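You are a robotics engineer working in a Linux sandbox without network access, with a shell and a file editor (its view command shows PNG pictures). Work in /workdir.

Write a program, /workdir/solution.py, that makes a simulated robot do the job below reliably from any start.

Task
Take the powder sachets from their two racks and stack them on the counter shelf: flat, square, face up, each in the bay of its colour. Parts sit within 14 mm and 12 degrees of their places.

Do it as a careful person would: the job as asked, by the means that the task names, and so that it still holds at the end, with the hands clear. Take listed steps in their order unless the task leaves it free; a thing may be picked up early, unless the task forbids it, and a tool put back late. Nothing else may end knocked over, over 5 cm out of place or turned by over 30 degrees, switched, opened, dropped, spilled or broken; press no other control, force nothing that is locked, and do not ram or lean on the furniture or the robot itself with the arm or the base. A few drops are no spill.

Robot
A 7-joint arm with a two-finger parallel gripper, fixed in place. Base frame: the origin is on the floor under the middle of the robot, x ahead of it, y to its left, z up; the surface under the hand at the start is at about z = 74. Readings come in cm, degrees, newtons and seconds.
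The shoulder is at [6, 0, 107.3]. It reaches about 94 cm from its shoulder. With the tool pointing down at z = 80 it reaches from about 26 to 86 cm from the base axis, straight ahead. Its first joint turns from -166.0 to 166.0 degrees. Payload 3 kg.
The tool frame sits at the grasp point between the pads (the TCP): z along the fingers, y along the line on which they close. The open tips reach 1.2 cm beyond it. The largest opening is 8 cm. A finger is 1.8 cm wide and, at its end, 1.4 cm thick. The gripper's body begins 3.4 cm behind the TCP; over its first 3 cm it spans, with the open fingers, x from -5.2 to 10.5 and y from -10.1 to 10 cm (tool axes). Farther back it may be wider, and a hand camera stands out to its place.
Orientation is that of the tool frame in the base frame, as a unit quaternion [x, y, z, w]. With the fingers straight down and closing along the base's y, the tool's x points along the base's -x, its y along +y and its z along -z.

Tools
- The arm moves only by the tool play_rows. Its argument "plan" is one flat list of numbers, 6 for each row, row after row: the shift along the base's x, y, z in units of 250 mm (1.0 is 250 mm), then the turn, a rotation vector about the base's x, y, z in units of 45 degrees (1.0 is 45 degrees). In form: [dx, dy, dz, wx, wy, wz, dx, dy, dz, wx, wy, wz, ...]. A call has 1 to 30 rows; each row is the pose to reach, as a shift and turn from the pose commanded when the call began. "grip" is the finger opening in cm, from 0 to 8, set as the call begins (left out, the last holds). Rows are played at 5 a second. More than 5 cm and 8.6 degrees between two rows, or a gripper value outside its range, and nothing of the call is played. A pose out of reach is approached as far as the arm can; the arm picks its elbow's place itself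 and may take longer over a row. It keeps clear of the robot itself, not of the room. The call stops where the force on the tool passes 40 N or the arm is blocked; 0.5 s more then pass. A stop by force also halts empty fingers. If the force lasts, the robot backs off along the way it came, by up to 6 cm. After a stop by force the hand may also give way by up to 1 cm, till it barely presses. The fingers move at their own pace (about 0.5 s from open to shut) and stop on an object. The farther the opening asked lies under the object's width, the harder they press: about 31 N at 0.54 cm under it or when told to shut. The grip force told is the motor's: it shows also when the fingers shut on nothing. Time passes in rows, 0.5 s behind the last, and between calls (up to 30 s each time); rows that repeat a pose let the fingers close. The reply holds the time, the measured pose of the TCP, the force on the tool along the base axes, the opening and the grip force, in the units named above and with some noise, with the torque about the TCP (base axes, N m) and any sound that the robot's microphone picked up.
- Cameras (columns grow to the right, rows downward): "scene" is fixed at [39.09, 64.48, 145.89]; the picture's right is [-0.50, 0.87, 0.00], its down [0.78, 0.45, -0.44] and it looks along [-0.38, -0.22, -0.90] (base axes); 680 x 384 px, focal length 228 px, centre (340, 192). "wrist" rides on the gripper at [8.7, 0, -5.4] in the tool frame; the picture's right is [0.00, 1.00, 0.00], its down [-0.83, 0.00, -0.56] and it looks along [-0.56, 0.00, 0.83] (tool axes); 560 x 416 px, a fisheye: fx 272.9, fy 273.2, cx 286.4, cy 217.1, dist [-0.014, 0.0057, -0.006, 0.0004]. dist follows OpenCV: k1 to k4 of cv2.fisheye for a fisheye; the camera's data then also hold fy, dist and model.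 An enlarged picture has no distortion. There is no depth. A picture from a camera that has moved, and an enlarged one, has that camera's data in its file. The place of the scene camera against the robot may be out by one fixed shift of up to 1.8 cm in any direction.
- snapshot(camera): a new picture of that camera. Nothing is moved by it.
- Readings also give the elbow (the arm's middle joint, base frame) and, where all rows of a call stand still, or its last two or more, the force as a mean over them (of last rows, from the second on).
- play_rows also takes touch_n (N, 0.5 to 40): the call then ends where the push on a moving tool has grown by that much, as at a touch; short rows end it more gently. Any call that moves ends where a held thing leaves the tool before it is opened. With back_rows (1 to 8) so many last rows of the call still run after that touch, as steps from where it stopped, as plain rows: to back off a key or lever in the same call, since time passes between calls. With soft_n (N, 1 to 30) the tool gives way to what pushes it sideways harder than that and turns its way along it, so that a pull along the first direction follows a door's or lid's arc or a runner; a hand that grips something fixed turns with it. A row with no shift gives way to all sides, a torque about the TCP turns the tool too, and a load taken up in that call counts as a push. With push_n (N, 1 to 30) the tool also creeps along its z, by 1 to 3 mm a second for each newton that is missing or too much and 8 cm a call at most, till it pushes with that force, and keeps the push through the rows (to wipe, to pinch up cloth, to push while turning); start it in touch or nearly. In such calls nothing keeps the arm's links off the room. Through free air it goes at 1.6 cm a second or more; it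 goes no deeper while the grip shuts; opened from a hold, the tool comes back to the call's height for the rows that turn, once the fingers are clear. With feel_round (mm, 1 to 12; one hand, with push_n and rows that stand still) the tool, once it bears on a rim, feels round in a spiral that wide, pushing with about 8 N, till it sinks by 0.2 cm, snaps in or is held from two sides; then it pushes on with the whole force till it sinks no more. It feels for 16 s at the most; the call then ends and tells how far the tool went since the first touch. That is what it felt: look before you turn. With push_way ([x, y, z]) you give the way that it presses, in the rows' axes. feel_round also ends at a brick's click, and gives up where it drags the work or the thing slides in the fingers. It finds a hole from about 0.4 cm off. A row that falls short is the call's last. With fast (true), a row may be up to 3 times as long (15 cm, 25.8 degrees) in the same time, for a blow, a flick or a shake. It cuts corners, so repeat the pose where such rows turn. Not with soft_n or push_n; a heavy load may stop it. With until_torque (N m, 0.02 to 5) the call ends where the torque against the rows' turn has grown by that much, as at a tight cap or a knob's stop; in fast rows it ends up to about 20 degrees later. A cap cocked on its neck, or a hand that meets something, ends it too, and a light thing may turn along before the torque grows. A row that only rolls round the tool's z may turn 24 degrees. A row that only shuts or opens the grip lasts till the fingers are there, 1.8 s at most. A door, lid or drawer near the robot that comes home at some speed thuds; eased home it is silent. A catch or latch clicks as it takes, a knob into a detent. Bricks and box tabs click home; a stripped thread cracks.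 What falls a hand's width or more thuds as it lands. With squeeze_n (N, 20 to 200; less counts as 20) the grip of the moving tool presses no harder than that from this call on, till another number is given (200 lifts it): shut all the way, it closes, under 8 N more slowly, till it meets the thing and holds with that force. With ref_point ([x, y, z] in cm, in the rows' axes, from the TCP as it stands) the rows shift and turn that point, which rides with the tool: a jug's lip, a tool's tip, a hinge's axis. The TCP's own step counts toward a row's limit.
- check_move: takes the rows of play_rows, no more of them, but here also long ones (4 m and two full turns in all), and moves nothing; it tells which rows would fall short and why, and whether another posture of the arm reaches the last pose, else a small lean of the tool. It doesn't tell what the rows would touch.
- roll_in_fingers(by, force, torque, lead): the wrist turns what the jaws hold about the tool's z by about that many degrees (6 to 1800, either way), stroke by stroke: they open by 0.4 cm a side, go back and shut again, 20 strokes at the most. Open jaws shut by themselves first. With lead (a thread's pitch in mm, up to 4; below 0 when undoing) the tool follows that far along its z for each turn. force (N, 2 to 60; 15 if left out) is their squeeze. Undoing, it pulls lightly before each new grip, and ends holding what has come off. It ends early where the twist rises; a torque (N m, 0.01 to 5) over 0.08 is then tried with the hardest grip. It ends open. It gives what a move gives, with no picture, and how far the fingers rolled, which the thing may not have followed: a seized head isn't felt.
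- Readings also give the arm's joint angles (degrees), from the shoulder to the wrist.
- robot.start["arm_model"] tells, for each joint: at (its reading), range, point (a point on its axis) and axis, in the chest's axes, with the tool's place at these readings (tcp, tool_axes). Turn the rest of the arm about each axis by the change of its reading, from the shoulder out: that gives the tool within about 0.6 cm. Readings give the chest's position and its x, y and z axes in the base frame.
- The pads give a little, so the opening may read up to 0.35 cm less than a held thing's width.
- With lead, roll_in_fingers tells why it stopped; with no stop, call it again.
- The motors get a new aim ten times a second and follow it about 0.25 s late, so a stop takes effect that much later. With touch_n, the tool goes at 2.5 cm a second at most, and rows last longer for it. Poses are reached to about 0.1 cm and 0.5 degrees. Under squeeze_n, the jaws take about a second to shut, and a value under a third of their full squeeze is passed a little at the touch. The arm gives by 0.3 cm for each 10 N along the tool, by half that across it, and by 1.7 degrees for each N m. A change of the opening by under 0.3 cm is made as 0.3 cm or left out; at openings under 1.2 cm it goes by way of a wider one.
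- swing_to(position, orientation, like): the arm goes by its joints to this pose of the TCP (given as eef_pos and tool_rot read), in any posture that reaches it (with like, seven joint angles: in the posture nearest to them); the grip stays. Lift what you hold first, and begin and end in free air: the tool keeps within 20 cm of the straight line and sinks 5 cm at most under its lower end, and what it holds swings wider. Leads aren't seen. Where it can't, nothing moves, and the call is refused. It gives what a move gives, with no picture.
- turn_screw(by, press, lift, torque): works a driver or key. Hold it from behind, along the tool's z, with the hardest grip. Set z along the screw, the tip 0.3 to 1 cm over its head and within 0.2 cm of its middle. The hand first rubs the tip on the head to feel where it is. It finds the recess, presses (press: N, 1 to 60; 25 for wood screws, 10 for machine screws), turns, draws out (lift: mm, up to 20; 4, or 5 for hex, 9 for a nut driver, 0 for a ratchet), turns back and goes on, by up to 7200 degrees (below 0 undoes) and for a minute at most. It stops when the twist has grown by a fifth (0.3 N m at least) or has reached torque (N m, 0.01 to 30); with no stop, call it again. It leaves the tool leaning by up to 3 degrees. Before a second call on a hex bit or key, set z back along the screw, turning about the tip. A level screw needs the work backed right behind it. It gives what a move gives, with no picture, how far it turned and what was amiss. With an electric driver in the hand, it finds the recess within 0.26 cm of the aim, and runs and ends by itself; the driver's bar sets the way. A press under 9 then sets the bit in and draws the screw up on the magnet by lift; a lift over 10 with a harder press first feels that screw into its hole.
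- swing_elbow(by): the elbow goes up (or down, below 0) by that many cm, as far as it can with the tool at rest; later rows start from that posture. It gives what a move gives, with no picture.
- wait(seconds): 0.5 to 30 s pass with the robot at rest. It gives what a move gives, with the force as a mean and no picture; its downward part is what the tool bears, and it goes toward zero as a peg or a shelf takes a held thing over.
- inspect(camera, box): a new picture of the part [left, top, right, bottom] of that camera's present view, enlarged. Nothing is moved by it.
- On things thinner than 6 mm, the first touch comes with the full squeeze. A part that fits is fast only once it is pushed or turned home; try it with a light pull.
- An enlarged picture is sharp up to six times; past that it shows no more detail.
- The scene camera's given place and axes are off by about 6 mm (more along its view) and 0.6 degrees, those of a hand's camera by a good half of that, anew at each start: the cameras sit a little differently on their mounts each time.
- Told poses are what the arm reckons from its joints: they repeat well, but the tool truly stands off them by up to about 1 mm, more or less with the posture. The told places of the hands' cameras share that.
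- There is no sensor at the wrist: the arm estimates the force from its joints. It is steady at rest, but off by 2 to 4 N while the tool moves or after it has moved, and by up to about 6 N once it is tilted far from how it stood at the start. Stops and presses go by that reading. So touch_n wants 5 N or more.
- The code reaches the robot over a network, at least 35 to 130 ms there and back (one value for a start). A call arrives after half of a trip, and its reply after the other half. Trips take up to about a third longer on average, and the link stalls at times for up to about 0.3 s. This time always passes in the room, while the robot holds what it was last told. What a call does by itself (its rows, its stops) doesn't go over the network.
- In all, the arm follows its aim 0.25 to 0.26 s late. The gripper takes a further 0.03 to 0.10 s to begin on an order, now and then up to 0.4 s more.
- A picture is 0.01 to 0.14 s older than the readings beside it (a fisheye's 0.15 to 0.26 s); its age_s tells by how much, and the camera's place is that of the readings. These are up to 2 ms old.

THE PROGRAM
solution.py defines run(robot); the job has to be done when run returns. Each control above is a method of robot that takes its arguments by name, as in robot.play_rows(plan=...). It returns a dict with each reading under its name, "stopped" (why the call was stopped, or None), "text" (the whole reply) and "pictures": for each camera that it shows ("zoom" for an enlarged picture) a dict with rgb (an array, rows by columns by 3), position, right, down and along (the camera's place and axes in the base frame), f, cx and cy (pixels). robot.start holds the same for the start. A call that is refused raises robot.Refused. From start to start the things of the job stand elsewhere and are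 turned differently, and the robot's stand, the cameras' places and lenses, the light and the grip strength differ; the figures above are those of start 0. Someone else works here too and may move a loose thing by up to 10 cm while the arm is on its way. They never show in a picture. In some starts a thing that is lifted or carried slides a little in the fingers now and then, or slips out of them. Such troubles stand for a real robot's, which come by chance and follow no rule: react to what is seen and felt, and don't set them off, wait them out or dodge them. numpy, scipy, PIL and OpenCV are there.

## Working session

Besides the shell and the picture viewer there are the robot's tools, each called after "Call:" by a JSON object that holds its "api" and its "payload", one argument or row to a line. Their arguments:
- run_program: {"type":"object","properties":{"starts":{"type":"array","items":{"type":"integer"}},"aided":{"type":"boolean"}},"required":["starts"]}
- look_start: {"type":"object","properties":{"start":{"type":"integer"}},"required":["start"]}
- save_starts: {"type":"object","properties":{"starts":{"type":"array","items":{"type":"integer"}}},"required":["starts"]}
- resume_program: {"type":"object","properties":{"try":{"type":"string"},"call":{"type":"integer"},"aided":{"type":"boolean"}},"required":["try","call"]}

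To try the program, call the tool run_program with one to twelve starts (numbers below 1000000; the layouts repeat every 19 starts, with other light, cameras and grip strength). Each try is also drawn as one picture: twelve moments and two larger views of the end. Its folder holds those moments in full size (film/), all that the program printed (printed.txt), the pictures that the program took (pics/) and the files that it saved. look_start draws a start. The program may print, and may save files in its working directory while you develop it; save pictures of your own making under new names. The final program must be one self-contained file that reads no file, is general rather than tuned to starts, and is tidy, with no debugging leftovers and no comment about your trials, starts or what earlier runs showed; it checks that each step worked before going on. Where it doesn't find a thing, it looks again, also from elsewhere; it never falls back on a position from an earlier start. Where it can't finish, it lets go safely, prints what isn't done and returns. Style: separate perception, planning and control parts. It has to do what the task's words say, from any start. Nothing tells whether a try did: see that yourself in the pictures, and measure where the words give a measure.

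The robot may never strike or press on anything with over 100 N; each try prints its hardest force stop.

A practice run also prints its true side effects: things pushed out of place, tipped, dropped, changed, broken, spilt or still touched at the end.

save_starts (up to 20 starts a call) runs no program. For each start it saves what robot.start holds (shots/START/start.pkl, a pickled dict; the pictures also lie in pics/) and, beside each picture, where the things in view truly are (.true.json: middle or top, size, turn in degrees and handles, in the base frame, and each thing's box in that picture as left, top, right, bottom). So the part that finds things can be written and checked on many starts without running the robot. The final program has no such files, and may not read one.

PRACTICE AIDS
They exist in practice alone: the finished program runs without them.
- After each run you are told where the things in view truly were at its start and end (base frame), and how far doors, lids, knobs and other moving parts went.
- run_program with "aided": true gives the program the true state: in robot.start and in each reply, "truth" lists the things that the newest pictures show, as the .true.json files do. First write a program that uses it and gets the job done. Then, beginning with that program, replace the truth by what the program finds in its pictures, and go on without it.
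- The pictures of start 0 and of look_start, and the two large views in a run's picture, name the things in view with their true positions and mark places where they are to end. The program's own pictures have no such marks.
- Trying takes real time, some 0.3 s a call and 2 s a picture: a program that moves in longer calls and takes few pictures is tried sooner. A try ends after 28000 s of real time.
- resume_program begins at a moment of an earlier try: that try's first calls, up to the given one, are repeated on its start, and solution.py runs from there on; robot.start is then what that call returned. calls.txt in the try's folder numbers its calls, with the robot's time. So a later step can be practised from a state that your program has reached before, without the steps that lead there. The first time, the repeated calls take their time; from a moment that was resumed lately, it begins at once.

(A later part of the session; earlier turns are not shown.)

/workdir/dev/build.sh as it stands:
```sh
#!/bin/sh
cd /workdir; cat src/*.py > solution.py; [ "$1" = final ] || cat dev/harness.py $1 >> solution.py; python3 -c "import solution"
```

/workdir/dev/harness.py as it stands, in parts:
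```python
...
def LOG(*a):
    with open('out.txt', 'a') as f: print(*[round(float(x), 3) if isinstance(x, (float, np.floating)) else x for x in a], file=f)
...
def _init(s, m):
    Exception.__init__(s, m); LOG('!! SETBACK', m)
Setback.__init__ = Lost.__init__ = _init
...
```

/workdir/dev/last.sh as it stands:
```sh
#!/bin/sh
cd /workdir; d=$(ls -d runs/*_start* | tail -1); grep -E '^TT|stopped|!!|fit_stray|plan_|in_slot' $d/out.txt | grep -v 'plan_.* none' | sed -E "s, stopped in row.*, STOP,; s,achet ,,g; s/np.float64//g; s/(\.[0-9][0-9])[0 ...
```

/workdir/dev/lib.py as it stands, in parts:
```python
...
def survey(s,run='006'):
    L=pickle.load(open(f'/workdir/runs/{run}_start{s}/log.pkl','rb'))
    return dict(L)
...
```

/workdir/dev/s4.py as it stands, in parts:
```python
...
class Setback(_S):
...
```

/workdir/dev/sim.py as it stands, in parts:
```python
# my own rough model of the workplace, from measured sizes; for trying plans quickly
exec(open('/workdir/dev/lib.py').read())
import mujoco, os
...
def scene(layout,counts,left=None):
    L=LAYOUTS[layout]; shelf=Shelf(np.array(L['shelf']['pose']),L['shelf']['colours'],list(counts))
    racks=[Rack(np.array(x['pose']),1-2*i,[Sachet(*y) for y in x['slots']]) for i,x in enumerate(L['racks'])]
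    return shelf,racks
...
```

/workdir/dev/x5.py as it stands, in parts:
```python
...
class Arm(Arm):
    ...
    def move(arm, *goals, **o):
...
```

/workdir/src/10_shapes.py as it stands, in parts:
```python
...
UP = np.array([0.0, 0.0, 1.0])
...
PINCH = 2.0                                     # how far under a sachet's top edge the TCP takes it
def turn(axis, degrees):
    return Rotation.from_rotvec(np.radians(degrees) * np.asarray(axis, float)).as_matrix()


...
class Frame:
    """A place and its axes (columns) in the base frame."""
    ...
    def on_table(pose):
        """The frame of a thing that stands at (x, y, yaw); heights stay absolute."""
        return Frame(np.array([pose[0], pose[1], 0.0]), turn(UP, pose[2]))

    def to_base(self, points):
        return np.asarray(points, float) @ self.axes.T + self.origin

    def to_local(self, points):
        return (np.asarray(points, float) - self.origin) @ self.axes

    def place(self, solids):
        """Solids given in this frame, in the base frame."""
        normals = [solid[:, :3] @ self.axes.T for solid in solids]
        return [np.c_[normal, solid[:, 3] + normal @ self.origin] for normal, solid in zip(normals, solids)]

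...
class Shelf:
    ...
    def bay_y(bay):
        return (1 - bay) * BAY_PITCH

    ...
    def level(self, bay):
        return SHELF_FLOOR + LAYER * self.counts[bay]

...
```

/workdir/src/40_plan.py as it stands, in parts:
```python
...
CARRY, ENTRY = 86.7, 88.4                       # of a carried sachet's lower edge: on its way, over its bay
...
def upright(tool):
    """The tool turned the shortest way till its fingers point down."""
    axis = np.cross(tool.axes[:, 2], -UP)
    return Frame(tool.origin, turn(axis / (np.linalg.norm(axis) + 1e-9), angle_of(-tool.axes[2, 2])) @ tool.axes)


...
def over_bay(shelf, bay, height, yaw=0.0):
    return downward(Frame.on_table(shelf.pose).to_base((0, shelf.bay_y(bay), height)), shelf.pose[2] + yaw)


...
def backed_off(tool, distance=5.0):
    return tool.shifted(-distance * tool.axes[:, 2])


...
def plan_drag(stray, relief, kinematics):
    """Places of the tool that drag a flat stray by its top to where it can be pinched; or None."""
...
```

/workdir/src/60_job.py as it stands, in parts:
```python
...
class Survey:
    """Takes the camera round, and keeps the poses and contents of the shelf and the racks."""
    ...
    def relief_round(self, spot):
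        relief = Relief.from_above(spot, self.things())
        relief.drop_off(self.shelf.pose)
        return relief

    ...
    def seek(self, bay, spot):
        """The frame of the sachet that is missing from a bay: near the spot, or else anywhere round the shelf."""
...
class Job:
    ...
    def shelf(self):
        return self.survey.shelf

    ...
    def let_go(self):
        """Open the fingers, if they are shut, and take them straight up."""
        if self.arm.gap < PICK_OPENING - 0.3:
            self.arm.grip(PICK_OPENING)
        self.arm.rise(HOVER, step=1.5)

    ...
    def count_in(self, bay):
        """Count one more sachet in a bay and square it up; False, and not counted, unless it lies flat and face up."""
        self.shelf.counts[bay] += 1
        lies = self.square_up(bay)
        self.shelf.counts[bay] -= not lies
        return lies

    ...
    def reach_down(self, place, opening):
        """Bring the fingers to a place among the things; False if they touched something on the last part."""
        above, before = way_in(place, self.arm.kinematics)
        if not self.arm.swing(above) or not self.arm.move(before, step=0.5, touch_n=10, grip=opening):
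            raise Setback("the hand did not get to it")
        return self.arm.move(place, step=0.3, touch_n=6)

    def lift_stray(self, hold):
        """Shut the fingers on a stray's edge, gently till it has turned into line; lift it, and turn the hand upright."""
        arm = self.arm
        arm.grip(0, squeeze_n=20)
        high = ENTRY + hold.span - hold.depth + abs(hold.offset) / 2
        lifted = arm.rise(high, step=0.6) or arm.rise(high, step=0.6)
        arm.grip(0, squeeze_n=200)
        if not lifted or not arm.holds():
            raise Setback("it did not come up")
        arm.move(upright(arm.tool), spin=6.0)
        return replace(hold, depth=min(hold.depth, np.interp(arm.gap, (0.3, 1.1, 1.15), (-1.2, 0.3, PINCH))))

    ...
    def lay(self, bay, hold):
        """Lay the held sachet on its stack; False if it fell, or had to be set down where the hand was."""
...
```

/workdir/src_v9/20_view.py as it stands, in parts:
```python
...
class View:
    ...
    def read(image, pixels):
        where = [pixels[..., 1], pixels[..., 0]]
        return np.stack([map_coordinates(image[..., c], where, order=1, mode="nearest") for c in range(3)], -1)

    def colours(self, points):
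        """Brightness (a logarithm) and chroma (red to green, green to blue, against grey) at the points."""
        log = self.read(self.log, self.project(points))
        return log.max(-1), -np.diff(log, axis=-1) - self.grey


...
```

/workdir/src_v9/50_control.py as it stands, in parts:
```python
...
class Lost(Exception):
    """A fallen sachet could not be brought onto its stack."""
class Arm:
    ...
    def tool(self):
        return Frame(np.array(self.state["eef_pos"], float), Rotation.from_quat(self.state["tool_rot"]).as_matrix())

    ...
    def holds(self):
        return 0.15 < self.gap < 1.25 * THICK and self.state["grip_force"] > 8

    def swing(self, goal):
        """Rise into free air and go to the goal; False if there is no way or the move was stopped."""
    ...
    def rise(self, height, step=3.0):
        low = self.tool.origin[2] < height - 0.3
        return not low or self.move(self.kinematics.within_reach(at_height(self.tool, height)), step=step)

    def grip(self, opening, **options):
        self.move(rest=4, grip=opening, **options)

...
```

```bash
cd /workdir; cat > dev/x6.py <<'E'
# takes the top sachet off again and lays it back, with variants of the lift
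import itertools
RND = np.random.default_rng(1)
def arc(p, stray, tool, deg, lean=0):
    n = stray.axes[:,2]*np.sign(stray.axes[2,2]); k = 0 if p.hold.span > 10 else 1; out = stray.axes[:,k]*np.sign(stray.axes[:,k]@(p.place.origin-stray.origin))
    ax = np.cross(out,n); piv = stray.origin-out*p.hold.span/2; edge = stray.origin+out*p.hold.span/2
    e = piv+turn(ax,deg)@(edge-piv); R = turn(ax,-lean)
    return Frame(e+R@(tool.origin-edge), R@tool.axes)
class Job(Job):
    variants = itertools.cycle(VARS) if 'VARS' in globals() else None
    def truths(s, cam='wrist'):
        o = s.arm.robot.r.snapshot(camera=cam); s.arm.robot.n += 1
        return [t for t in o.get('truth', []) if 'sachet' in t['name'] and 'rack' not in t['name']]
    def true_top(s, bay):
        s.arm.swing(over_bay(s.shelf, bay, 101.5)); F = Frame.on_table(s.shelf.pose)
        L = [t for t in s.truths() if abs(F.to_local(t['centre'])[1] - s.shelf.bay_y(bay)) < 3 and t['centre'][2] > s.shelf.level(bay) + .3 and min(t['tilt'], 180 - t['tilt']) < 3]
        if not L: return s.survey.seek(bay, s.arm.tool.origin)
        t = L[0]; return Frame(np.array(t['centre']) + RND.normal(0, .15, 3), turn(UP, t['yaw'] + 90) @ turn((1, 0, 0), t['tilt']))
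    def take_up(s, stray, colour, tried):
        s.stray = stray; return super().take_up(stray, colour, tried)
    def pinch_up(s, p):
        arm = s.arm; rise = np.degrees(np.arcsin(abs(p.place.axes[:,2]@s.stray.axes[:,2]))); kind, *v = s.var
        if not s.reach_down(p.place, p.opening):
            arm.move(backed_off(arm.tool), step=1.0); LOG('RES', s.var, 'met'); raise Setback('met')
        A = lambda *a, **k: arc(p, s.stray, p.place, *a, **k)
        if kind == 'A' or rise < 20: arm.grip(0, squeeze_n=20)
        else: arm.move(*[A(d, lean=v[1]*min(d,18)) for d in np.linspace(0, rise-18*v[1], 4)[1:]], step=v[0], grip=0, squeeze_n=20)
        hold = p.hold; high = ENTRY + hold.span - hold.depth + abs(hold.offset) / 2
        lifted = arm.rise(high, step=0.6) or arm.rise(high, step=0.6); arm.grip(0, squeeze_n=200)
        tag = (s.var, 'under', s.under, f'{rise:.0f}{"LS"[hold.span>10]}', 'd', hold.depth, 'o', round(hold.offset, 1), 'open', round(p.opening, 1))
        if not lifted or not arm.holds(): LOG('RES', *tag, 'MISS'); raise Setback('it did not come up')
        arm.move(upright(arm.tool), spin=6.0)
        t = max(s.truths(), key=lambda t: t['centre'][2]); l = arm.tool.to_local(t['centre'])
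        LOG('RES', *tag, 'got', round(hold.span/2 - l[2], 1), 'x', round(l[0] - hold.offset, 1), 'gap', arm.gap)
        return replace(hold, depth=min(hold.depth, np.interp(arm.gap, (0.3, 1.1, 1.15), (-1.2, 0.3, PINCH))))
    def cycle(s, bay):
        s.shelf.counts[bay] -= 1; s.var = next(VARIANTS); tried = []; s.under = s.shelf.counts[bay]
        for k in range(7):
            s.let_go()
            with suppress(Setback):
                if hold := s.take_up(s.true_top(bay), s.shelf.colours[bay], tried):
                    ok = s.lay(bay, hold) and s.count_in(bay); LOG('RES laid', ok, s.shelf.tops[bay])
                    if ok: return
        raise Lost('cycle failed')
    def transfer(s, rack, slot, bay):
        s.var = ('A',); s.under = -1; super().transfer(rack, slot, bay)
        if s.shelf.counts[bay] >= 3:
            try: s.cycle(bay)
            except Lost: s.closed.add(bay); raise
VARIANTS = itertools.cycle([('A',), ('C', 1.2, 0), ('C', .8, 1), ('C', 2.0, 0), ('C', 1.2, 1)])
E
dev/build.sh dev/x6.py
```

```text
(no output)
```

Call:
{"api": "run_program", "payload": {
  "starts": [2,5,9,12],
  "aided": true
}}

```text
start 2: the program ran to its end; ended at 903 s after 409 calls; force stops 0; side effects: none; picture: runs/064_start2/film.png
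truly, at the start (base frame, cm): washing powder sachet middle [14.2, 49.4, 79.3], turned -45.0 degrees; washing powder sachet middle [17.1, 51.4, 79.3], turned -45.0 degrees; washing powder sachet middle [20.0, 53.4, 79.3], turned -45.0 degrees; washing powder sachet middle [22.8, 55.4, 79.3], turned -45.0 degrees; washing powder sachet middle [25.7, 57.4, 79.3], turned -45.0 degrees; washing powder sachet middle [28.6, 59.4, 79.3], turned -45.0 degrees; washing powder sachet middle [31.4, 61.4, 79.3], turned -45.0 degrees; washing powder sachet middle [34.3, 63.4, 79.3], turned -45.0 degrees; washing powder sachet middle [37.2, 65.4, 79.3], turned -45.0 degrees; washing powder sachet middle [64.4, 0.6, 79.3], turned 0.0 degrees; washing powder sachet middle [66.7, 3.3, 79.3], turned 0.0 degrees; washing powder sachet middle [68.9, 5.9, 79.3], turned 0.0 degrees; washing powder sachet middle [71.2, 8.6, 79.3], turned 0.0 degrees; washing powder sachet middle [73.5, 11.3, 79.3], turned 0.0 degrees; washing powder sachet middle [75.7, 13.9, 79.3], turned 0.0 degrees; washing powder sachet middle [78.0, 16.6, 79.3], turned 0.0 degrees
truly, at the end (base frame, cm): washing powder sachet middle [40.1, 40.3, 78.4], turned -45.0 degrees; washing powder sachet middle [38.6, 19.4, 75.9], turned -46.0 degrees; washing powder sachet middle [20.0, 53.4, 79.3], turned -40.0 degrees; washing powder sachet middle [48.4, 31.9, 77.0], turned -45.0 degrees; washing powder sachet middle [40.1, 40.5, 77.0], turned -45.0 degrees; washing powder sachet middle [28.6, 59.4, 79.3], turned -40.0 degrees; washing powder sachet middle [39.7, 40.2, 75.5], turned -45.0 degrees; washing powder sachet middle [34.3, 63.4, 79.3], turned -40.0 degrees; washing powder sachet middle [47.7, 32.3,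 75.5], turned -45.0 degrees; washing powder sachet middle [56.0, 24.2, 78.4], turned -45.0 degrees; washing powder sachet middle [66.7, 3.3, 79.3], turned -152.0 degrees; washing powder sachet middle [68.9, 5.9, 79.3], turned -152.0 degrees; washing powder sachet middle [71.2, 8.6, 79.3], turned -152.0 degrees; washing powder sachet middle [57.1, 23.6, 77.0], turned -46.0 degrees; washing powder sachet middle [75.7, 13.9, 79.3], turned -152.0 degrees; washing powder sachet middle [56.6, 23.8, 75.5], turned -45.0 degrees
Not done: the orange sachet from slot 1 of the left rack: it fell and lies where the fingers can't get at it
Not done: the green sachet from slot 1 of the right rack: cycle failed
Not done: the purple sachet from slot 2 of the left rack: cycle failed
Not done: 3 sachets are left in the left rack
Not done: 6 sachets are left in the right rack

start 5: the program ran to its end; ended at 1215 s after 567 calls; force stops 0; side effects: none; picture: runs/064_start5/film.png
truly, at the start (base frame, cm): washing powder sachet middle [20.2, 61.3, 79.3], turned 0.0 degrees; washing powder sachet middle [22.5, 63.9, 79.3], turned 0.0 degrees; washing powder sachet middle [24.9, 66.5, 79.3], turned 0.0 degrees; washing powder sachet middle [27.3, 69.0, 79.3], turned 0.0 degrees; washing powder sachet middle [29.7, 71.6, 79.3], turned 0.0 degrees; washing powder sachet middle [32.1, 74.1, 79.3], turned 0.0 degrees; washing powder sachet middle [34.5, 76.7, 79.3], turned 0.0 degrees; washing powder sachet middle [36.9, 79.3, 79.3], turned 0.0 degrees; washing powder sachet middle [39.3, 81.8, 79.3], turned 0.0 degrees; washing powder sachet middle [58.9, 13.1, 79.3], turned 0.0 degrees; washing powder sachet middle [61.2, 15.7, 79.3], turned 0.0 degrees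; washing powder sachet middle [63.6, 18.3, 79.3], turned 0.0 degrees; washing powder sachet middle [65.9, 20.9, 79.3], turned 0.0 degrees; washing powder sachet middle [68.2, 23.5, 79.3], turned 0.0 degrees; washing powder sachet middle [70.6, 26.1, 79.3], turned 0.0 degrees; washing powder sachet middle [72.9, 28.7, 79.3], turned 0.0 degrees
truly, at the end (base frame, cm): washing powder sachet middle [39.1, 55.9, 78.4], turned -45.0 degrees; washing powder sachet middle [47.5, 47.0, 78.4], turned -45.0 degrees; washing powder sachet middle [25.4, 66.9, 79.3], turned -133.0 degrees; washing powder sachet middle [48.3, 46.1, 77.0], turned -45.0 degrees; washing powder sachet middle [39.2, 53.9, 77.0], turned -44.0 degrees; washing powder sachet middle [32.5, 74.5, 79.3], turned -133.0 degrees; washing powder sachet middle [37.3, 79.7, 79.3], turned -133.0 degrees; washing powder sachet middle [48.1, 46.1, 75.5], turned -45.0 degrees; washing powder sachet middle [56.0, 38.5, 78.4], turned -45.0 degrees; washing powder sachet middle [60.9, 15.3, 79.3], turned 139.0 degrees; washing powder sachet middle [63.3, 18.0, 79.3], turned 143.0 degrees; washing powder sachet middle [65.6, 20.6, 79.3], turned 143.0 degrees; washing powder sachet middle [56.8, 37.6, 77.0], turned -45.0 degrees; washing powder sachet middle [70.3, 25.8, 79.3], turned 139.0 degrees; washing powder sachet middle [56.7, 37.7, 75.5], turned -45.0 degrees; washing powder sachet middle [75.0, 31.0, 79.3], turned 143.0 degrees
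Not done: the green sachet from slot 1 of the right rack: cycle failed
Not done: the purple sachet from slot 2 of the left rack: cycle failed
Not done: the orange sachet from slot 9 of the right rack: it fell and was not found again
Not done: 3 sachets are left in the left rack
Not done: 5 sachets are left in the right rack

start 9: the program ran to its end; ended at 1431 s after 690 calls; force stops 0; side effects: none; picture: runs/064_start9/film.png
truly, at the start (base frame, cm): washing powder sachet middle [10.5, 63.5, 79.3], turned 0.0 degrees; washing powder sachet middle [12.8, 66.1, 79.3], turned 0.0 degrees; washing powder sachet middle [15.1, 68.8, 79.3], turned 0.0 degrees; washing powder sachet middle [17.4, 71.4, 79.3], turned 0.0 degrees; washing powder sachet middle [19.7, 74.1, 79.3], turned 0.0 degrees; washing powder sachet middle [21.9, 76.7, 79.3], turned 0.0 degrees; washing powder sachet middle [24.2, 79.4, 79.3], turned 0.0 degrees; washing powder sachet middle [26.5, 82.0, 79.3], turned 0.0 degrees; washing powder sachet middle [28.8, 84.7, 79.3], turned 0.0 degrees; washing powder sachet middle [58.5, 19.9, 79.3], turned -45.0 degrees; washing powder sachet middle [61.4, 21.9, 79.3], turned -45.0 degrees; washing powder sachet middle [64.3, 23.8, 79.3], turned -45.0 degrees; washing powder sachet middle [67.2, 25.8, 79.3], turned -45.0 degrees; washing powder sachet middle [70.1, 27.7, 79.3], turned -45.0 degrees; washing powder sachet middle [73.1, 29.7, 79.3], turned -45.0 degrees; washing powder sachet middle [76.0, 31.7, 79.3], turned -45.0 degrees
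truly, at the end (base frame, cm): washing powder sachet middle [36.2, 58.0, 78.4], turned -42.0 degrees; washing powder sachet middle [45.3, 49.8, 78.4], turned -45.0 degrees; washing powder sachet middle [52.7, 41.8, 82.7], turned -47.0 degrees; washing powder sachet middle [44.8, 49.5, 77.0], turned -45.0 degrees; washing powder sachet middle [35.7, 57.5, 77.0], turned -45.0 degrees; washing powder sachet middle [52.1, 39.8, 81.3], turned -45.0 degrees; washing powder sachet middle [52.6, 42.4, 79.8], turned 135.0 degrees; washing powder sachet middle [44.4, 49.5, 75.5], turned -45.0 degrees; washing powder sachet middle [49.8, 38.6, 78.4], turned -47.0 degrees; washing powder sachet middle [36.4, 58.4, 82.7], turned 135.0 degrees; washing powder sachet middle [64.6, 24.0, 79.3], turned -146.0 degrees; washing powder sachet middle [35.0, 58.7, 81.3], turned -48.0 degrees; washing powder sachet middle [73.2, 29.9, 79.3], turned -146.0 degrees; washing powder sachet middle [79.0, 33.8, 79.3], turned -146.0 degrees; washing powder sachet middle [35.4, 57.0, 79.8], turned -42.0 degrees; counter shelf middle [44.4, 50.0, 79.5], turned -45.0 degrees
Not done: the purple sachet from slot 2 of the left rack: it fell and lies where the fingers can't get at it
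Not done: 3 sachets are left in the right rack

start 12: the program ran to its end; ended at 1103 s after 499 calls; force stops 0; side effects: none; picture: runs/064_start12/film.png
truly, at the start (base frame, cm): washing powder sachet middle [33.6, 45.4, 79.3], turned 0.0 degrees; washing powder sachet middle [37.0, 44.6, 79.3], turned 0.0 degrees; washing powder sachet middle [40.4, 43.8, 79.3], turned 0.0 degrees; washing powder sachet middle [43.9, 43.1, 79.3], turned 0.0 degrees; washing powder sachet middle [47.3, 42.3, 79.3], turned 0.0 degrees; washing powder sachet middle [50.7, 41.5, 79.3], turned 0.0 degrees; washing powder sachet middle [54.1, 40.7, 79.3], turned 0.0 degrees; washing powder sachet middle [57.5, 39.9, 79.3], turned 0.0 degrees; washing powder sachet middle [60.9, 39.1, 79.3], turned 0.0 degrees; washing powder sachet middle [33.8, -23.3, 79.3], turned -90.0 degrees; washing powder sachet middle [37.3, -23.4, 79.3], turned -90.0 degrees; washing powder sachet middle [40.8, -23.5, 79.3], turned -90.0 degrees; washing powder sachet middle [44.3, -23.7, 79.3], turned -90.0 degrees; washing powder sachet middle [47.8, -23.8, 79.3], turned -90.0 degrees; washing powder sachet middle [51.3, -23.9, 79.3], turned -90.0 degrees; washing powder sachet middle [54.8, -24.0, 79.3], turned -90.0 degrees
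truly, at the end (base frame, cm): washing powder sachet middle [47.4, 21.8, 78.4], turned -90.0 degrees; washing powder sachet middle [44.9, 9.4, 78.4], turned -93.0 degrees; washing powder sachet middle [40.4, 43.8, 79.3], turned -88.0 degrees; washing powder sachet middle [45.9, 8.5, 77.0], turned -90.0 degrees; washing powder sachet middle [46.5, 20.3, 77.0], turned -91.0 degrees; washing powder sachet middle [50.7, 41.5, 79.3], turned -88.0 degrees; washing powder sachet middle [57.5, 39.9, 79.3], turned -88.0 degrees; washing powder sachet middle [46.7, 8.5, 75.5], turned -90.0 degrees; washing powder sachet middle [40.5, -3.9, 78.4], turned -87.0 degrees; washing powder sachet middle [37.3, -23.4, 79.3], turned 76.0 degrees; washing powder sachet middle [40.8, -23.5, 79.3], turned 76.0 degrees; washing powder sachet middle [44.3, -23.7, 79.3], turned 76.0 degrees; washing powder sachet middle [46.6, -3.6, 77.0], turned -90.0 degrees; washing powder sachet middle [51.3, -23.9, 79.3], turned 76.0 degrees; washing powder sachet middle [58.3, -24.2, 79.3], turned 76.0 degrees; washing powder sachet middle [46.6, 20.3, 79.9], turned -90.0 degrees
Not done: the green sachet from slot 1 of the right rack: it fell and lies where the fingers can't get at it
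Not done: the purple sachet from slot 2 of the left rack: cycle failed
Not done: the orange sachet from slot 9 of the right rack: it fell and was not found again
Not done: the purple stack: the top sachet lies askew or too far forward
Not done: 3 sachets are left in the left rack
Not done: 5 sachets are left in the right rack
```

```bash
cd /workdir; for d in runs/064_start*; do echo $d; grep -E "^RES|SETBACK|^plan_drag none" $d/out.txt | sed -E 's/^RES //; s/!! SETBACK/!/; s/ +/ /g; s/np.float64//g' | awk '/^laid/{print " =",$2; next} {printf "%s; ", $0}' | cut -c1-330; echo; done
```

```text
runs/064_start12
('A',) under 2 55S d 1.2 o 0.0 open 7.4 got 0.4 x 0.3 gap 1.07;  = True
plan_drag none; ! it fell and lies where the fingers can't get at it; ('C', 0.8, 1) under 2 55S d 1.2 o 0.0 open 7.4 MISS; ! it did not come up; ('C', 0.8, 1) under 2 55S d 1.2 o 1.8 open 7.4 MISS; ! it did not come up; ('C', 0.8, 1) under 2 55S d 1.2 o -0.9 open 7.4 MISS; ! it did not come up; ! cycle failed; ! it fell and was 

runs/064_start2
plan_drag none; ! it fell and lies where the fingers can't get at it; ('C', 1.2, 0) under 2 62S d 1.2 o 0.0 open 8.0 MISS; ! it did not come up; ('C', 1.2, 0) met; ! met; ('C', 1.2, 0) under 2 62S d 1.2 o 3.6 open 8.0 MISS; ! it did not come up; ('C', 1.2, 0) under 2 62S d 1.2 o -1.8 open 8.0 MISS; ! it did not come up; ! cycle 

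runs/064_start5
! it slipped back into its slot; ('A',) under 2 55S d 1.2 o 0.0 open 7.4 got 1.0 x 0.4 gap 1.18;  = True
! it slipped back into its slot; ('C', 1.2, 0) under 2 62S d 1.2 o 1.8 open 7.0 MISS; ! it did not come up; ('C', 1.2, 0) under 2 62S d 1.2 o 0.0 open 8.0 MISS; ! it did not come up; ('C', 1.2, 0) under 2 62S d 1.2 o 1.8 open 8.0 MISS; ! it did not come up; ('C', 1.2, 0) under 2 62S d 1.2 o 1.8 open 8.0 MISS; ! it did not come u

runs/064_start9
('A',) under 2 55S d 1.2 o 0.0 open 7.4 got 1.0 x 0.3 gap 1.21;  = True
('C', 1.2, 0) under 2 62S d 1.2 o 0.0 open 8.0 got 0.2 x 0.0 gap 1.06;  = True
plan_drag none; ! it fell and lies where the fingers can't get at it; ('C', 2.0, 0) under 3 62S d 1.2 o -3.6 open 8.0 got 1.4 x -0.1 gap 1.23;  = True
('C', 1.2, 1) under 4 55L d 1.2 o -6.6 open 7.4 got 4.5 x -0.7 gap 1.17;  = True
('A',) under 5 62S d 1.2 o 0.0 open 8.0 got 1.4 x -0.0 gap 1.25;  = True
('C', 1.2, 0) under 3 0L d 2.0 o 3.3 open 4.0 got -10.3 x -0.7 gap 1.25;  = True
('C', 0.8, 1) under 4 45S d 1.2 o 3.6 open 6.4 got 1.2 x 0.0 gap 1.25;  = True
('C', 2.0, 0) under 5 45S d 1.2 o -2.7 open 6.4 got 1.4 x -0.1 gap 1.25;  = True
```

```bash
cd /workdir; grep -hE "^RES" runs/064_start*/out.txt | grep -v laid | sed -E 's/^RES //; s/ +/ /g' | sort | cut -c1-90; grep -nE "^RES|plan_drag none|not found again|^== transfer|fit_stray" runs/064_start5/out.txt | cut -c1-150 | tail -32 | head -0; grep -nE "^RES laid|plan_drag|SETBACK|^== transfer" runs/064_start9/out.txt | cut -c1-110 | sed -n 1,24p
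```

```text
('A',) under 2 55S d 1.2 o 0.0 open 7.4 got 0.4 x 0.3 gap 1.07
('A',) under 2 55S d 1.2 o 0.0 open 7.4 got 1.0 x 0.3 gap 1.21
('A',) under 2 55S d 1.2 o 0.0 open 7.4 got 1.0 x 0.4 gap 1.18
('A',) under 5 62S d 1.2 o 0.0 open 8.0 got 1.4 x -0.0 gap 1.25
('C', 0.8, 1) under 2 55S d 1.2 o -0.9 open 7.4 MISS
('C', 0.8, 1) under 2 55S d 1.2 o 0.0 open 7.4 MISS
('C', 0.8, 1) under 2 55S d 1.2 o 1.8 open 7.4 MISS
('C', 0.8, 1) under 2 62L d 1.2 o -6.6 open 8.0 MISS
('C', 0.8, 1) under 2 62S d 1.2 o 0.0 open 8.0 MISS
('C', 0.8, 1) under 2 62S d 1.2 o 1.8 open 8.0 MISS
('C', 0.8, 1) under 4 45S d 1.2 o 3.6 open 6.4 got 1.2 x 0.0 gap 1.25
('C', 1.2, 0) met
('C', 1.2, 0) under 2 62S d 1.2 o -1.8 open 8.0 MISS
('C', 1.2, 0) under 2 62S d 1.2 o 0.0 open 8.0 MISS
('C', 1.2, 0) under 2 62S d 1.2 o 0.0 open 8.0 MISS
('C', 1.2, 0) under 2 62S d 1.2 o 0.0 open 8.0 got 0.2 x 0.0 gap 1.06
('C', 1.2, 0) under 2 62S d 1.2 o 1.8 open 7.0 MISS
('C', 1.2, 0) under 2 62S d 1.2 o 1.8 open 8.0 MISS
('C', 1.2, 0) under 2 62S d 1.2 o 1.8 open 8.0 MISS
('C', 1.2, 0) under 2 62S d 1.2 o 3.6 open 8.0 MISS
('C', 1.2, 0) under 3 0L d 2.0 o 3.3 open 4.0 got -10.3 x -0.7 gap 1.25
('C', 1.2, 1) under 4 55L d 1.2 o -6.6 open 7.4 got 4.5 x -0.7 gap 1.17
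('C', 2.0, 0) under 3 62S d 1.2 o -3.6 open 8.0 got 1.4 x -0.1 gap 1.23
('C', 2.0, 0) under 5 45S d 1.2 o -2.7 open 6.4 got 1.4 x -0.1 gap 1.25
46:== transfer the left rack 6 0 [0, 0, 0] drawn 0.0
83:== transfer the left rack 4 0 [1, 0, 0] drawn 10.197
109:== transfer the left rack 0 0 [2, 0, 0] drawn 10.197
138:plan_drag [-1.7 11.3 80.3] [-4.7 11.3 80.3]
175:RES laid True [ 0.31  0.29 -1.5 ]
176:== transfer the right rack 6 2 [3, 0, 0] drawn 0.0
202:== transfer the right rack 4 2 [3, 0, 1] drawn 0.0
228:== transfer the right rack 0 2 [3, 0, 2] drawn 0.0
261:plan_drag [ -1.9 -12.6  80.4] [ -4.9 -12.6  80.4]
272:plan_drag [ -3.1 -12.7  80.4] [ -3.1 -11.2  80.4]
282:plan_drag [ -3.1 -11.2  80.2] [ -4.6 -11.2  80.2]
318:RES laid True [0.3 0.5 0. ]
319:== transfer the left rack 8 1 [3, 0, 3] drawn 10.197
345:== transfer the left rack 3 1 [3, 1, 3] drawn 10.197
371:== transfer the left rack 1 1 [3, 2, 3] drawn 10.197
399:plan_drag none
400:!! SETBACK it fell and lies where the fingers can't get at it
401:== transfer the left rack 7 2 [3, 2, 3] drawn 10.197
435:plan_drag [  0.4 -11.1  82. ] [ -2.6 -11.1  82. ]
471:RES laid True [ -0.18   0.7  178.5 ]
472:== transfer the left rack 5 2 [3, 2, 4] drawn 10.197
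503:plan_drag [  0.  -11.   83.2] [ -3.  -11.   83.2]
547:RES laid True [ 0.11 -0.4   1.5 ]
548:== transfer the left rack 2 2 [3, 2, 5] drawn 10.197
```

View /workdir/runs/064_start9/film.png

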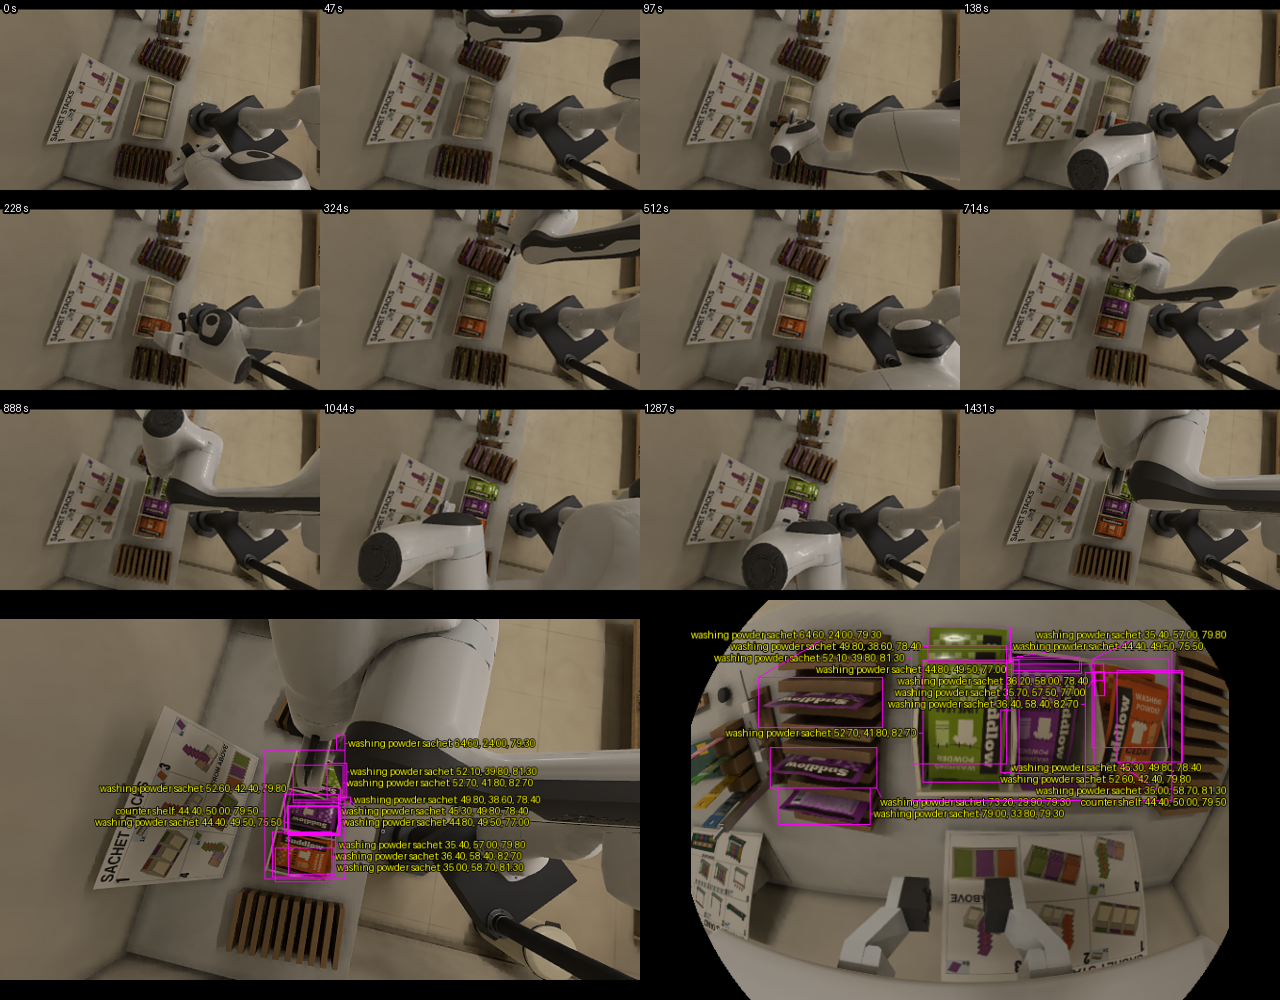

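```bash
cd /workdir; python3 - <<'E'
exec(open('dev/lib.py').read())
import re
L=open('runs/064_start9/out.txt').read().split('\n')
F=Frame.on_table([44.4,50.0,45.0])
for i,l in enumerate(L[400:600],401):
    if l.startswith('      T'):
        n=[float(x) for x in re.findall(r'-?\d+\.?\d*',l)]; c=F.to_local(n[:3])
        if abs(c[1]+12)<4: print(i,'T',c.round(1),n[3:5])
    elif re.match('RES|plan_|==|stood|match_band',l) and 'none' not in l: print(i,re.sub(r'np.float64|(\.\d\d)\d+',r'\1',l)[:130])
    elif 'play_' in l and 401<i<475: print(i,re.sub(r' q \[.*?\]','',l)[:110])
E
```

```text
401 == transfer the left rack 7 2 [3, 2, 3] drawn 10.19
405    #307 play_ 603.2 [20.2, 74.34, 90.2] F [0.5, 0.2, 0.5] g 2.27 0.1 
406    #308 play_ 606.6 [20.23, 74.41, 83.26] F [1.2, 0.3, 1.4] g 2.27 0.1 
407    #309 play_ 608.8 [20.12, 74.41, 82.05] F [0.2, 0.2, 1.2] g 1.67 0.2 
408    #310 play_ 610.3 [20.13, 74.38, 82.03] F [0.0, 0.4, 2.0] g 1.25 21.5 
410    #312 play_ 612.8 [20.13, 74.35, 94.38] F [0.8, 1.8, -0.5] g 1.25 22.2 
411    #313 play_ 616.4 [51.67, 42.78, 95.98] F [2.3, 1.3, -0.8] g 1.25 22.2 
415    #315 play_ 618.0 [51.63, 42.85, 90.18] F [0.2, 0.5, 0.0] g 1.25 22.5 
416    #316 play_ 621.1 [51.15, 43.18, 87.16] F [1.0, 1.0, 1.7] g 1.25 21.9 
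417 stood 0.51
418    #317 play_ 622.7 [51.15, 43.18, 87.15] F [0.9, 0.9, 2.4] g 2.27 0.1 
419    #318 play_ 624.7 [52.39, 42.14, 87.21] F [-0.9, 0.5, -0.7] g 2.27 0.5 
420    #319 play_ 627.2 [53.86, 40.55, 84.97] F [0.2, 2.2, -0.2] g 4.18 0.1 
421    #320 play_ 628.8 [53.82, 40.52, 99.45] F [0.7, 0.2, -0.1] g 4.18 0.2 
423 T [  0.3 -11.3  79.9] [135.0, 0.0]
425 match_band 2 4 79.15 0.76 [  0.4   0.7 180. ]
426 match_band 2 4 82.05 0.61 [  0.18   0.9  181.5 ]
434 plan_pinch Hold(face=(-1.0), span=15.5, depth=1.2, offset=(-2.69), doubt=1.0) 8.0 10.18 z [ 0.46 -0.1  -0.88] [ -8.2 -12.6  80.1]
435 plan_drag [  0.4 -11.1  82. ] [ -2.6 -11.1  82. ]
437    #326 play_ 649.6 [52.53, 42.41, 87.91] F [0.5, 1.1, 1.4] g 3.48 0.0 
438    #327 play_ 653.5 [52.57, 42.42, 82.96] F [0.7, 0.5, 1.8] g 3.48 0.1 
439    #328 play_ 657.9 [52.6, 42.33, 81.62] F [0.5, 0.3, 2.8] g 3.48 0.1 stopped in row 19: the force on the tool
440    #329 play_ 660.8 [50.56, 40.26, 81.5] F [3.2, 0.7, 4.0] g 3.45 0.0 
441    #330 play_ 663.4 [50.37, 40.18, 95.77] F [0.5, 3.1, -1.6] g 3.48 0.0 
443 plan_pinch Hold(face=(-1.0), span=15.5, depth=1.2, offset=(-3.59), doubt=1.0) 8.0 10.63 z [ 0.47 -0.06 -0.88] [ -8.6 -14.2  79.9]
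445    #334 play_ 678.2 [46.59, 32.28, 84.78] F [-1.1, 0.9, 1.6] g 8.01 0.0 
446    #336 play_ 682.9 [48.39, 33.76, 79.86] F [-1.4, 1.2, 2.1] g 8.01 0.1 
447    #337 play_ 686.2 [54.87, 38.95, 93.53] F [0.4, 1.7, -0.7] g 1.23 21.3 
448    #338 play_ 691.4 [54.92, 38.94, 104.49] F [0.0, 2.4, -3.1] g 1.23 21.0 
449    #339 play_ 692.7 [54.92, 38.94, 104.48] F [0.0, 2.3, -3.1] g 1.23 21.2 
450    #340 play_ 694.4 [54.9, 38.81, 104.5] F [0.5, 0.1, 0.3] g 1.23 21.2 
451 RES ('C', 2.0, 0) under 3 62S d 1.2 o -3.6 open 8.0 got 1.4 x -0.1 gap 1.23
452    #342 play_ 696.9 [55.33, 38.79, 102.69] F [0.8, 2.7, -0.5] g 1.23 21.4 
455 T [ -0.6 -11.7  78.4] [-47.0, 0.0]
457    #344 play_ 698.6 [55.26, 38.81, 96.58] F [0.5, 1.2, 1.1] g 1.23 21.4 
458    #345 play_ 705.2 [55.64, 39.17, 93.31] F [-0.5, 1.8, 0.1] g 1.23 21.6 
459    #346 play_ 707.0 [55.75, 39.28, 92.61] F [0.0, 0.9, -0.1] g 1.23 21.7 
460 stood -0.47
461    #347 play_ 708.6 [55.75, 39.28, 92.62] F [1.0, 0.4, 1.0] g 2.33 0.0 
462    #348 play_ 710.5 [55.76, 39.27, 92.15] F [0.1, 1.4, 0.7] g 2.33 0.0 
463    #349 play_ 714.1 [52.95, 36.5, 87.9] F [0.4, 1.6, -0.5] g 4.22 0.0 
464    #350 play_ 715.5 [52.99, 36.47, 99.52] F [1.5, -0.3, -0.6] g 4.22 0.0 
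466 T [ -0.4 -11.2  79.9] [134.0, 0.0]
467 T [ -4.  -11.7  78.4] [-47.0, 0.0]
469 match_band 2 4 79.15 0.84 [ -0.18   0.7  178.5 ]
470 match_band 2 4 82.05 0.65 [ -1.8  -0.4 180. ]
471 RES laid True [ -0.18   0.7  178.5 ]
472 == transfer the left rack 5 2 [3, 2, 4] drawn 10.19
488 stood 0.46
494 T [ -0.  -11.2  81.3] [135.0, 0.0]
495 T [ -0.4 -11.7  79.9] [134.0, 0.0]
497 match_band 2 5 80.6 0.81 [  0.    0.8 180. ]
498 match_band 2 5 83.5 0.62 [  0.28   0.81 181.5 ]
502 plan_pinch Hold(face=(-1.0), span=9.6, depth=2.0, offset=(-6.55), doubt=1.0) 8.0 10.50 z [-0.   -0.57 -0.82] [-9.5 -9.2 81. ]
503 plan_drag [  0.  -11.   83.2] [ -3.  -11.   83.2]
511 plan_pinch Hold(face=(-1.0), span=9.6, depth=1.2, offset=(-6.55), doubt=1.0) 7.42 11.02 z [-0.01 -0.57 -0.82] [-9.3 -8.6 81.2]
519 RES ('C', 1.2, 1) under 4 55L d 1.2 o -6.6 open 7.4 got 4.5 x -0.7 gap 1.17
523 T [  0.8 -11.1  79.9] [135.0, 0.0]
527 stood -0.52
533 T [ -0.9 -12.1  81.3] [-41.0, 0.0]
535 match_band 2 5 80.6 0.84 [-0.8  -0.06  4.5 ]
536 match_band 2 5 83.5 0.44 [ 0.36 -0.77  4.5 ]
543 T [  0.  -12.4  81.3] [-44.0, 0.0]
545 match_band 2 5 80.6 0.74 [ 0.11 -0.4   1.5 ]
546 match_band 2 5 83.5 0.57 [-1.6 -0.8  0. ]
547 RES laid True [ 0.11 -0.4   1.5 ]
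548 == transfer the left rack 2 2 [3, 2, 5] drawn 10.19
565 stood 0.61
571 T [ -0.2 -11.7  82.7] [-47.0, 0.0]
573 match_band 2 6 82.05 0.88 [-0.09  0.4  -1.5 ]
574 match_band 2 6 84.95 0.46 [0.2 0.  0. ]
578 plan_pinch Hold(face=(-1.0), span=15.5, depth=1.2, offset=(0.0), doubt=1.0) 7.42 8.73 z [ 0.57 -0.02 -0.82] [ -8.6 -11.4  82.8]
579 plan_drag [  0.1 -11.7  84.7] [ -2.9 -11.6  84.7]
587 plan_pinch Hold(face=(-1.0), span=15.5, depth=1.2, offset=(0.0), doubt=1.0) 8.0 8.83 z [ 0.47 -0.02 -0.88] [ -8.6 -11.4  82.7]
596 RES ('A',) under 5 62S d 1.2 o 0.0 open 8.0 got 1.4 x -0.0 gap 1.25
```

```bash
cd /workdir; cat dev/s7.py | cut -c1-240; sed -n 25,38p dev/sim.py | cut -c1-220
```

```text
# laying from a given hold, with errors
exec(open('/workdir/dev/sim.py').read())
from multiprocessing import Pool
from collections import Counter
def one(a):
    k,span,seed,par=a; globals().update(par); rnd=np.random.default_rng(seed)
    shelf,racks=scene(0,(1,k,1)); hold=Hold(1,span,2.0,0.,1.5); L=Laying(shelf,1,hold); T=L.entry()
    d=2.0+rnd.uniform(-.4,1.); off=rnd.normal(0,ERR); rot=turn((0,1,0),rnd.normal(0,ERR*4))
    R=rot@(np.array([[0,1,0],[0,0,1],[1,0,0]]) if span==LENGTH else np.array([[-1,0,0],[0,0,1],[0,1,0]]))
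    st=Frame(T.to_base(rot@(off,0,span/2-d)),T.axes@R)
    w=World(shelf,racks,T,st,held=True,nokin=0,mu=rnd.uniform(.25,.33),seed=seed,loose=3); job=make_job(w,shelf,racks,seed)
    try: r=job.lay(1,hold)
    except Setback as e: return 'blocked',w.say()
    job.let_go(); c,yaw,slope,up=w.local()
    return ('ok' if job.survey.stack_grown(1) else 'out' if c[0]<-5 else 'steep' if slope>45 else 'jam' if slope>8 else 'other'),w.say(),c[0]
if __name__=='__main__':
  with Pool(2) as p:
    for par in eval(sys.argv[1]):
        par={'ERR':.25,'SPAN':LENGTH,**par}; R=p.map(one,[(k,par['SPAN'],10*k+s,par) for k in range(6) for s in range(5)])
        print(par,dict(Counter(r[0] for r in R)),''.join(r[0][0].replace('o','.') if r[0]!='out' else 'X' for r in R),'x',np.percentile([r[2] for r in R if r[0]=='ok'] or [0],(0,50,100)).round(1),flush=True)
        for i,r in enumerate(racks):
            g=''.join(gbox(x,(-8.15,8.15),(74,79.5),w) for x in r.blocks())+gbox((-16.3,16.3),(-8.15,8.15),(74,74.5),w)
            g+=''.join(f'<geom type="mesh" mesh="s" pos="{r.slot_x(k)/100} 0 .793" xyaxes="0 1 0 0 0 1" friction="{P["mu"]}"/>' for k in r.filled())
            B.append(body(f'rack{i}',Frame.on_table(r.pose),g,False))
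        rnd=np.random.default_rng(P.get('seed',0)); s.stack=[]
        for b in range(3):
            for k in range(shelf.counts[b]):
                f=Frame(F.to_base((rnd.normal(0,.3),shelf.bay_y(b)-.6+rnd.normal(0,.15),74.8+.72+1.44*k)),F.axes)
                free=k>=shelf.counts[b]-P.get('loose',2); s.stack.append((b,k))
                if free: B.append(body(f'k{b}{k}',f,sach))
                else: sh+=sach.replace('type=',f'pos="{S(F.to_local(f.origin)/100)}" type=')
        B[1]=body('shelf',F,sh)
        B.append(body('stray',stray,sach))
        fing=''
```

```bash
cd /workdir; cat > dev/w3.py <<'E'
exec(open('/workdir/dev/sim.py').read())
from multiprocessing import Pool
def one(a):
    lay,c,bay=a; cs=[3,3,3]; cs[bay]=c; shelf,racks=scene(lay,cs); F=Frame.on_table(shelf.pose); st=Frame(F.to_base((0,shelf.bay_y(bay)-.7,shelf.level(bay)+.7)),F.axes)
    s=Survey(None); s.shelf,s.racks=shelf,racks; rel=s.relief_round(st.origin); t=time.time(); p=plan_drag(st,rel,KIN)
    if not p: return f'-({time.time()-t:.0f}s)'
    d=(p[-1].origin-p[0].origin)@F.axes; return f'{d[0]:.1f},{d[1]:.1f}'
if __name__=='__main__':
  with Pool(2) as pool:
    for lay in eval(sys.argv[1]): print(lay,Frame.on_table(scene(lay,(0,0,0))[0].pose).to_local((6,0,0)).round(0)[:2],*pool.map(one,[(lay,c,b) for c in eval(sys.argv[2]) for b in range(3)],1),sep=' | ',flush=True)
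E
export OMP_NUM_THREADS=1 OPENBLAS_NUM_THREADS=1; time timeout 500 python3 dev/w3.py "list(LAYOUTS)[:12]" "(2,3)"
```

```text
10 | [-58.  -8.] | -3.0,0.0 | -3.0,-0.4 | -3.0,-0.4 | -2.8,1.1 | -2.8,1.1 | -2.8,1.1
11 | [-52.  17.] | -3.0,-0.4 | -3.0,-0.4 | -3.0,0.0 | -2.8,1.1 | -2.8,1.1 | -2.8,1.1
4 | [-46.  -4.] | -2.7,1.5 | -4.1,2.1 | -4.5,-0.4 | -2.8,1.1 | -2.8,1.1 | -3.0,-0.0
6 | [-48.   7.] | -4.1,2.1 | -4.1,2.1 | -3.0,-0.4 | -2.8,1.1 | -2.8,1.1 | -3.0,-0.0
8 | [-52.  -3.] | -4.2,1.7 | -4.1,2.1 | -3.0,-0.4 | -2.8,1.1 | -2.8,1.1 | -2.8,1.1
9 | [-63.  -8.] | -3.0,-0.0 | -2.7,1.5 | -2.7,1.5 | -2.8,1.1 | -2.8,1.1 | -2.8,1.1
0 | [-53.   7.] | -4.2,1.7 | -4.1,2.1 | -2.7,1.5 | -2.8,1.1 | -2.8,1.1 | -2.8,1.1
12 | [-41.  -9.] | -3.0,-0.0 | -2.7,1.5 | -4.5,-0.4 | -2.8,1.1 | -2.8,1.1 | -3.0,0.0
14 | [-52.   2.] | -4.2,1.7 | -4.1,2.1 | -3.0,-0.4 | -2.8,1.1 | -2.8,1.1 | -2.8,1.1
16 | [-52.   2.] | -4.2,1.7 | -4.1,2.1 | -3.0,-0.4 | -2.8,1.1 | -2.8,1.1 | -3.0,0.0
13 | [-57.  -8.] | -3.0,0.0 | -3.0,-0.4 | -3.0,-0.4 | -2.8,1.1 | -2.8,1.1 | -3.0,0.0
3 | [-47.  -8.] | -2.7,1.5 | -4.1,2.1 | -4.2,1.7 | -2.8,1.1 | -2.8,1.1 | -2.8,1.1
real	4m37.520s
user	8m16.667s
sys	0m1.004s
```

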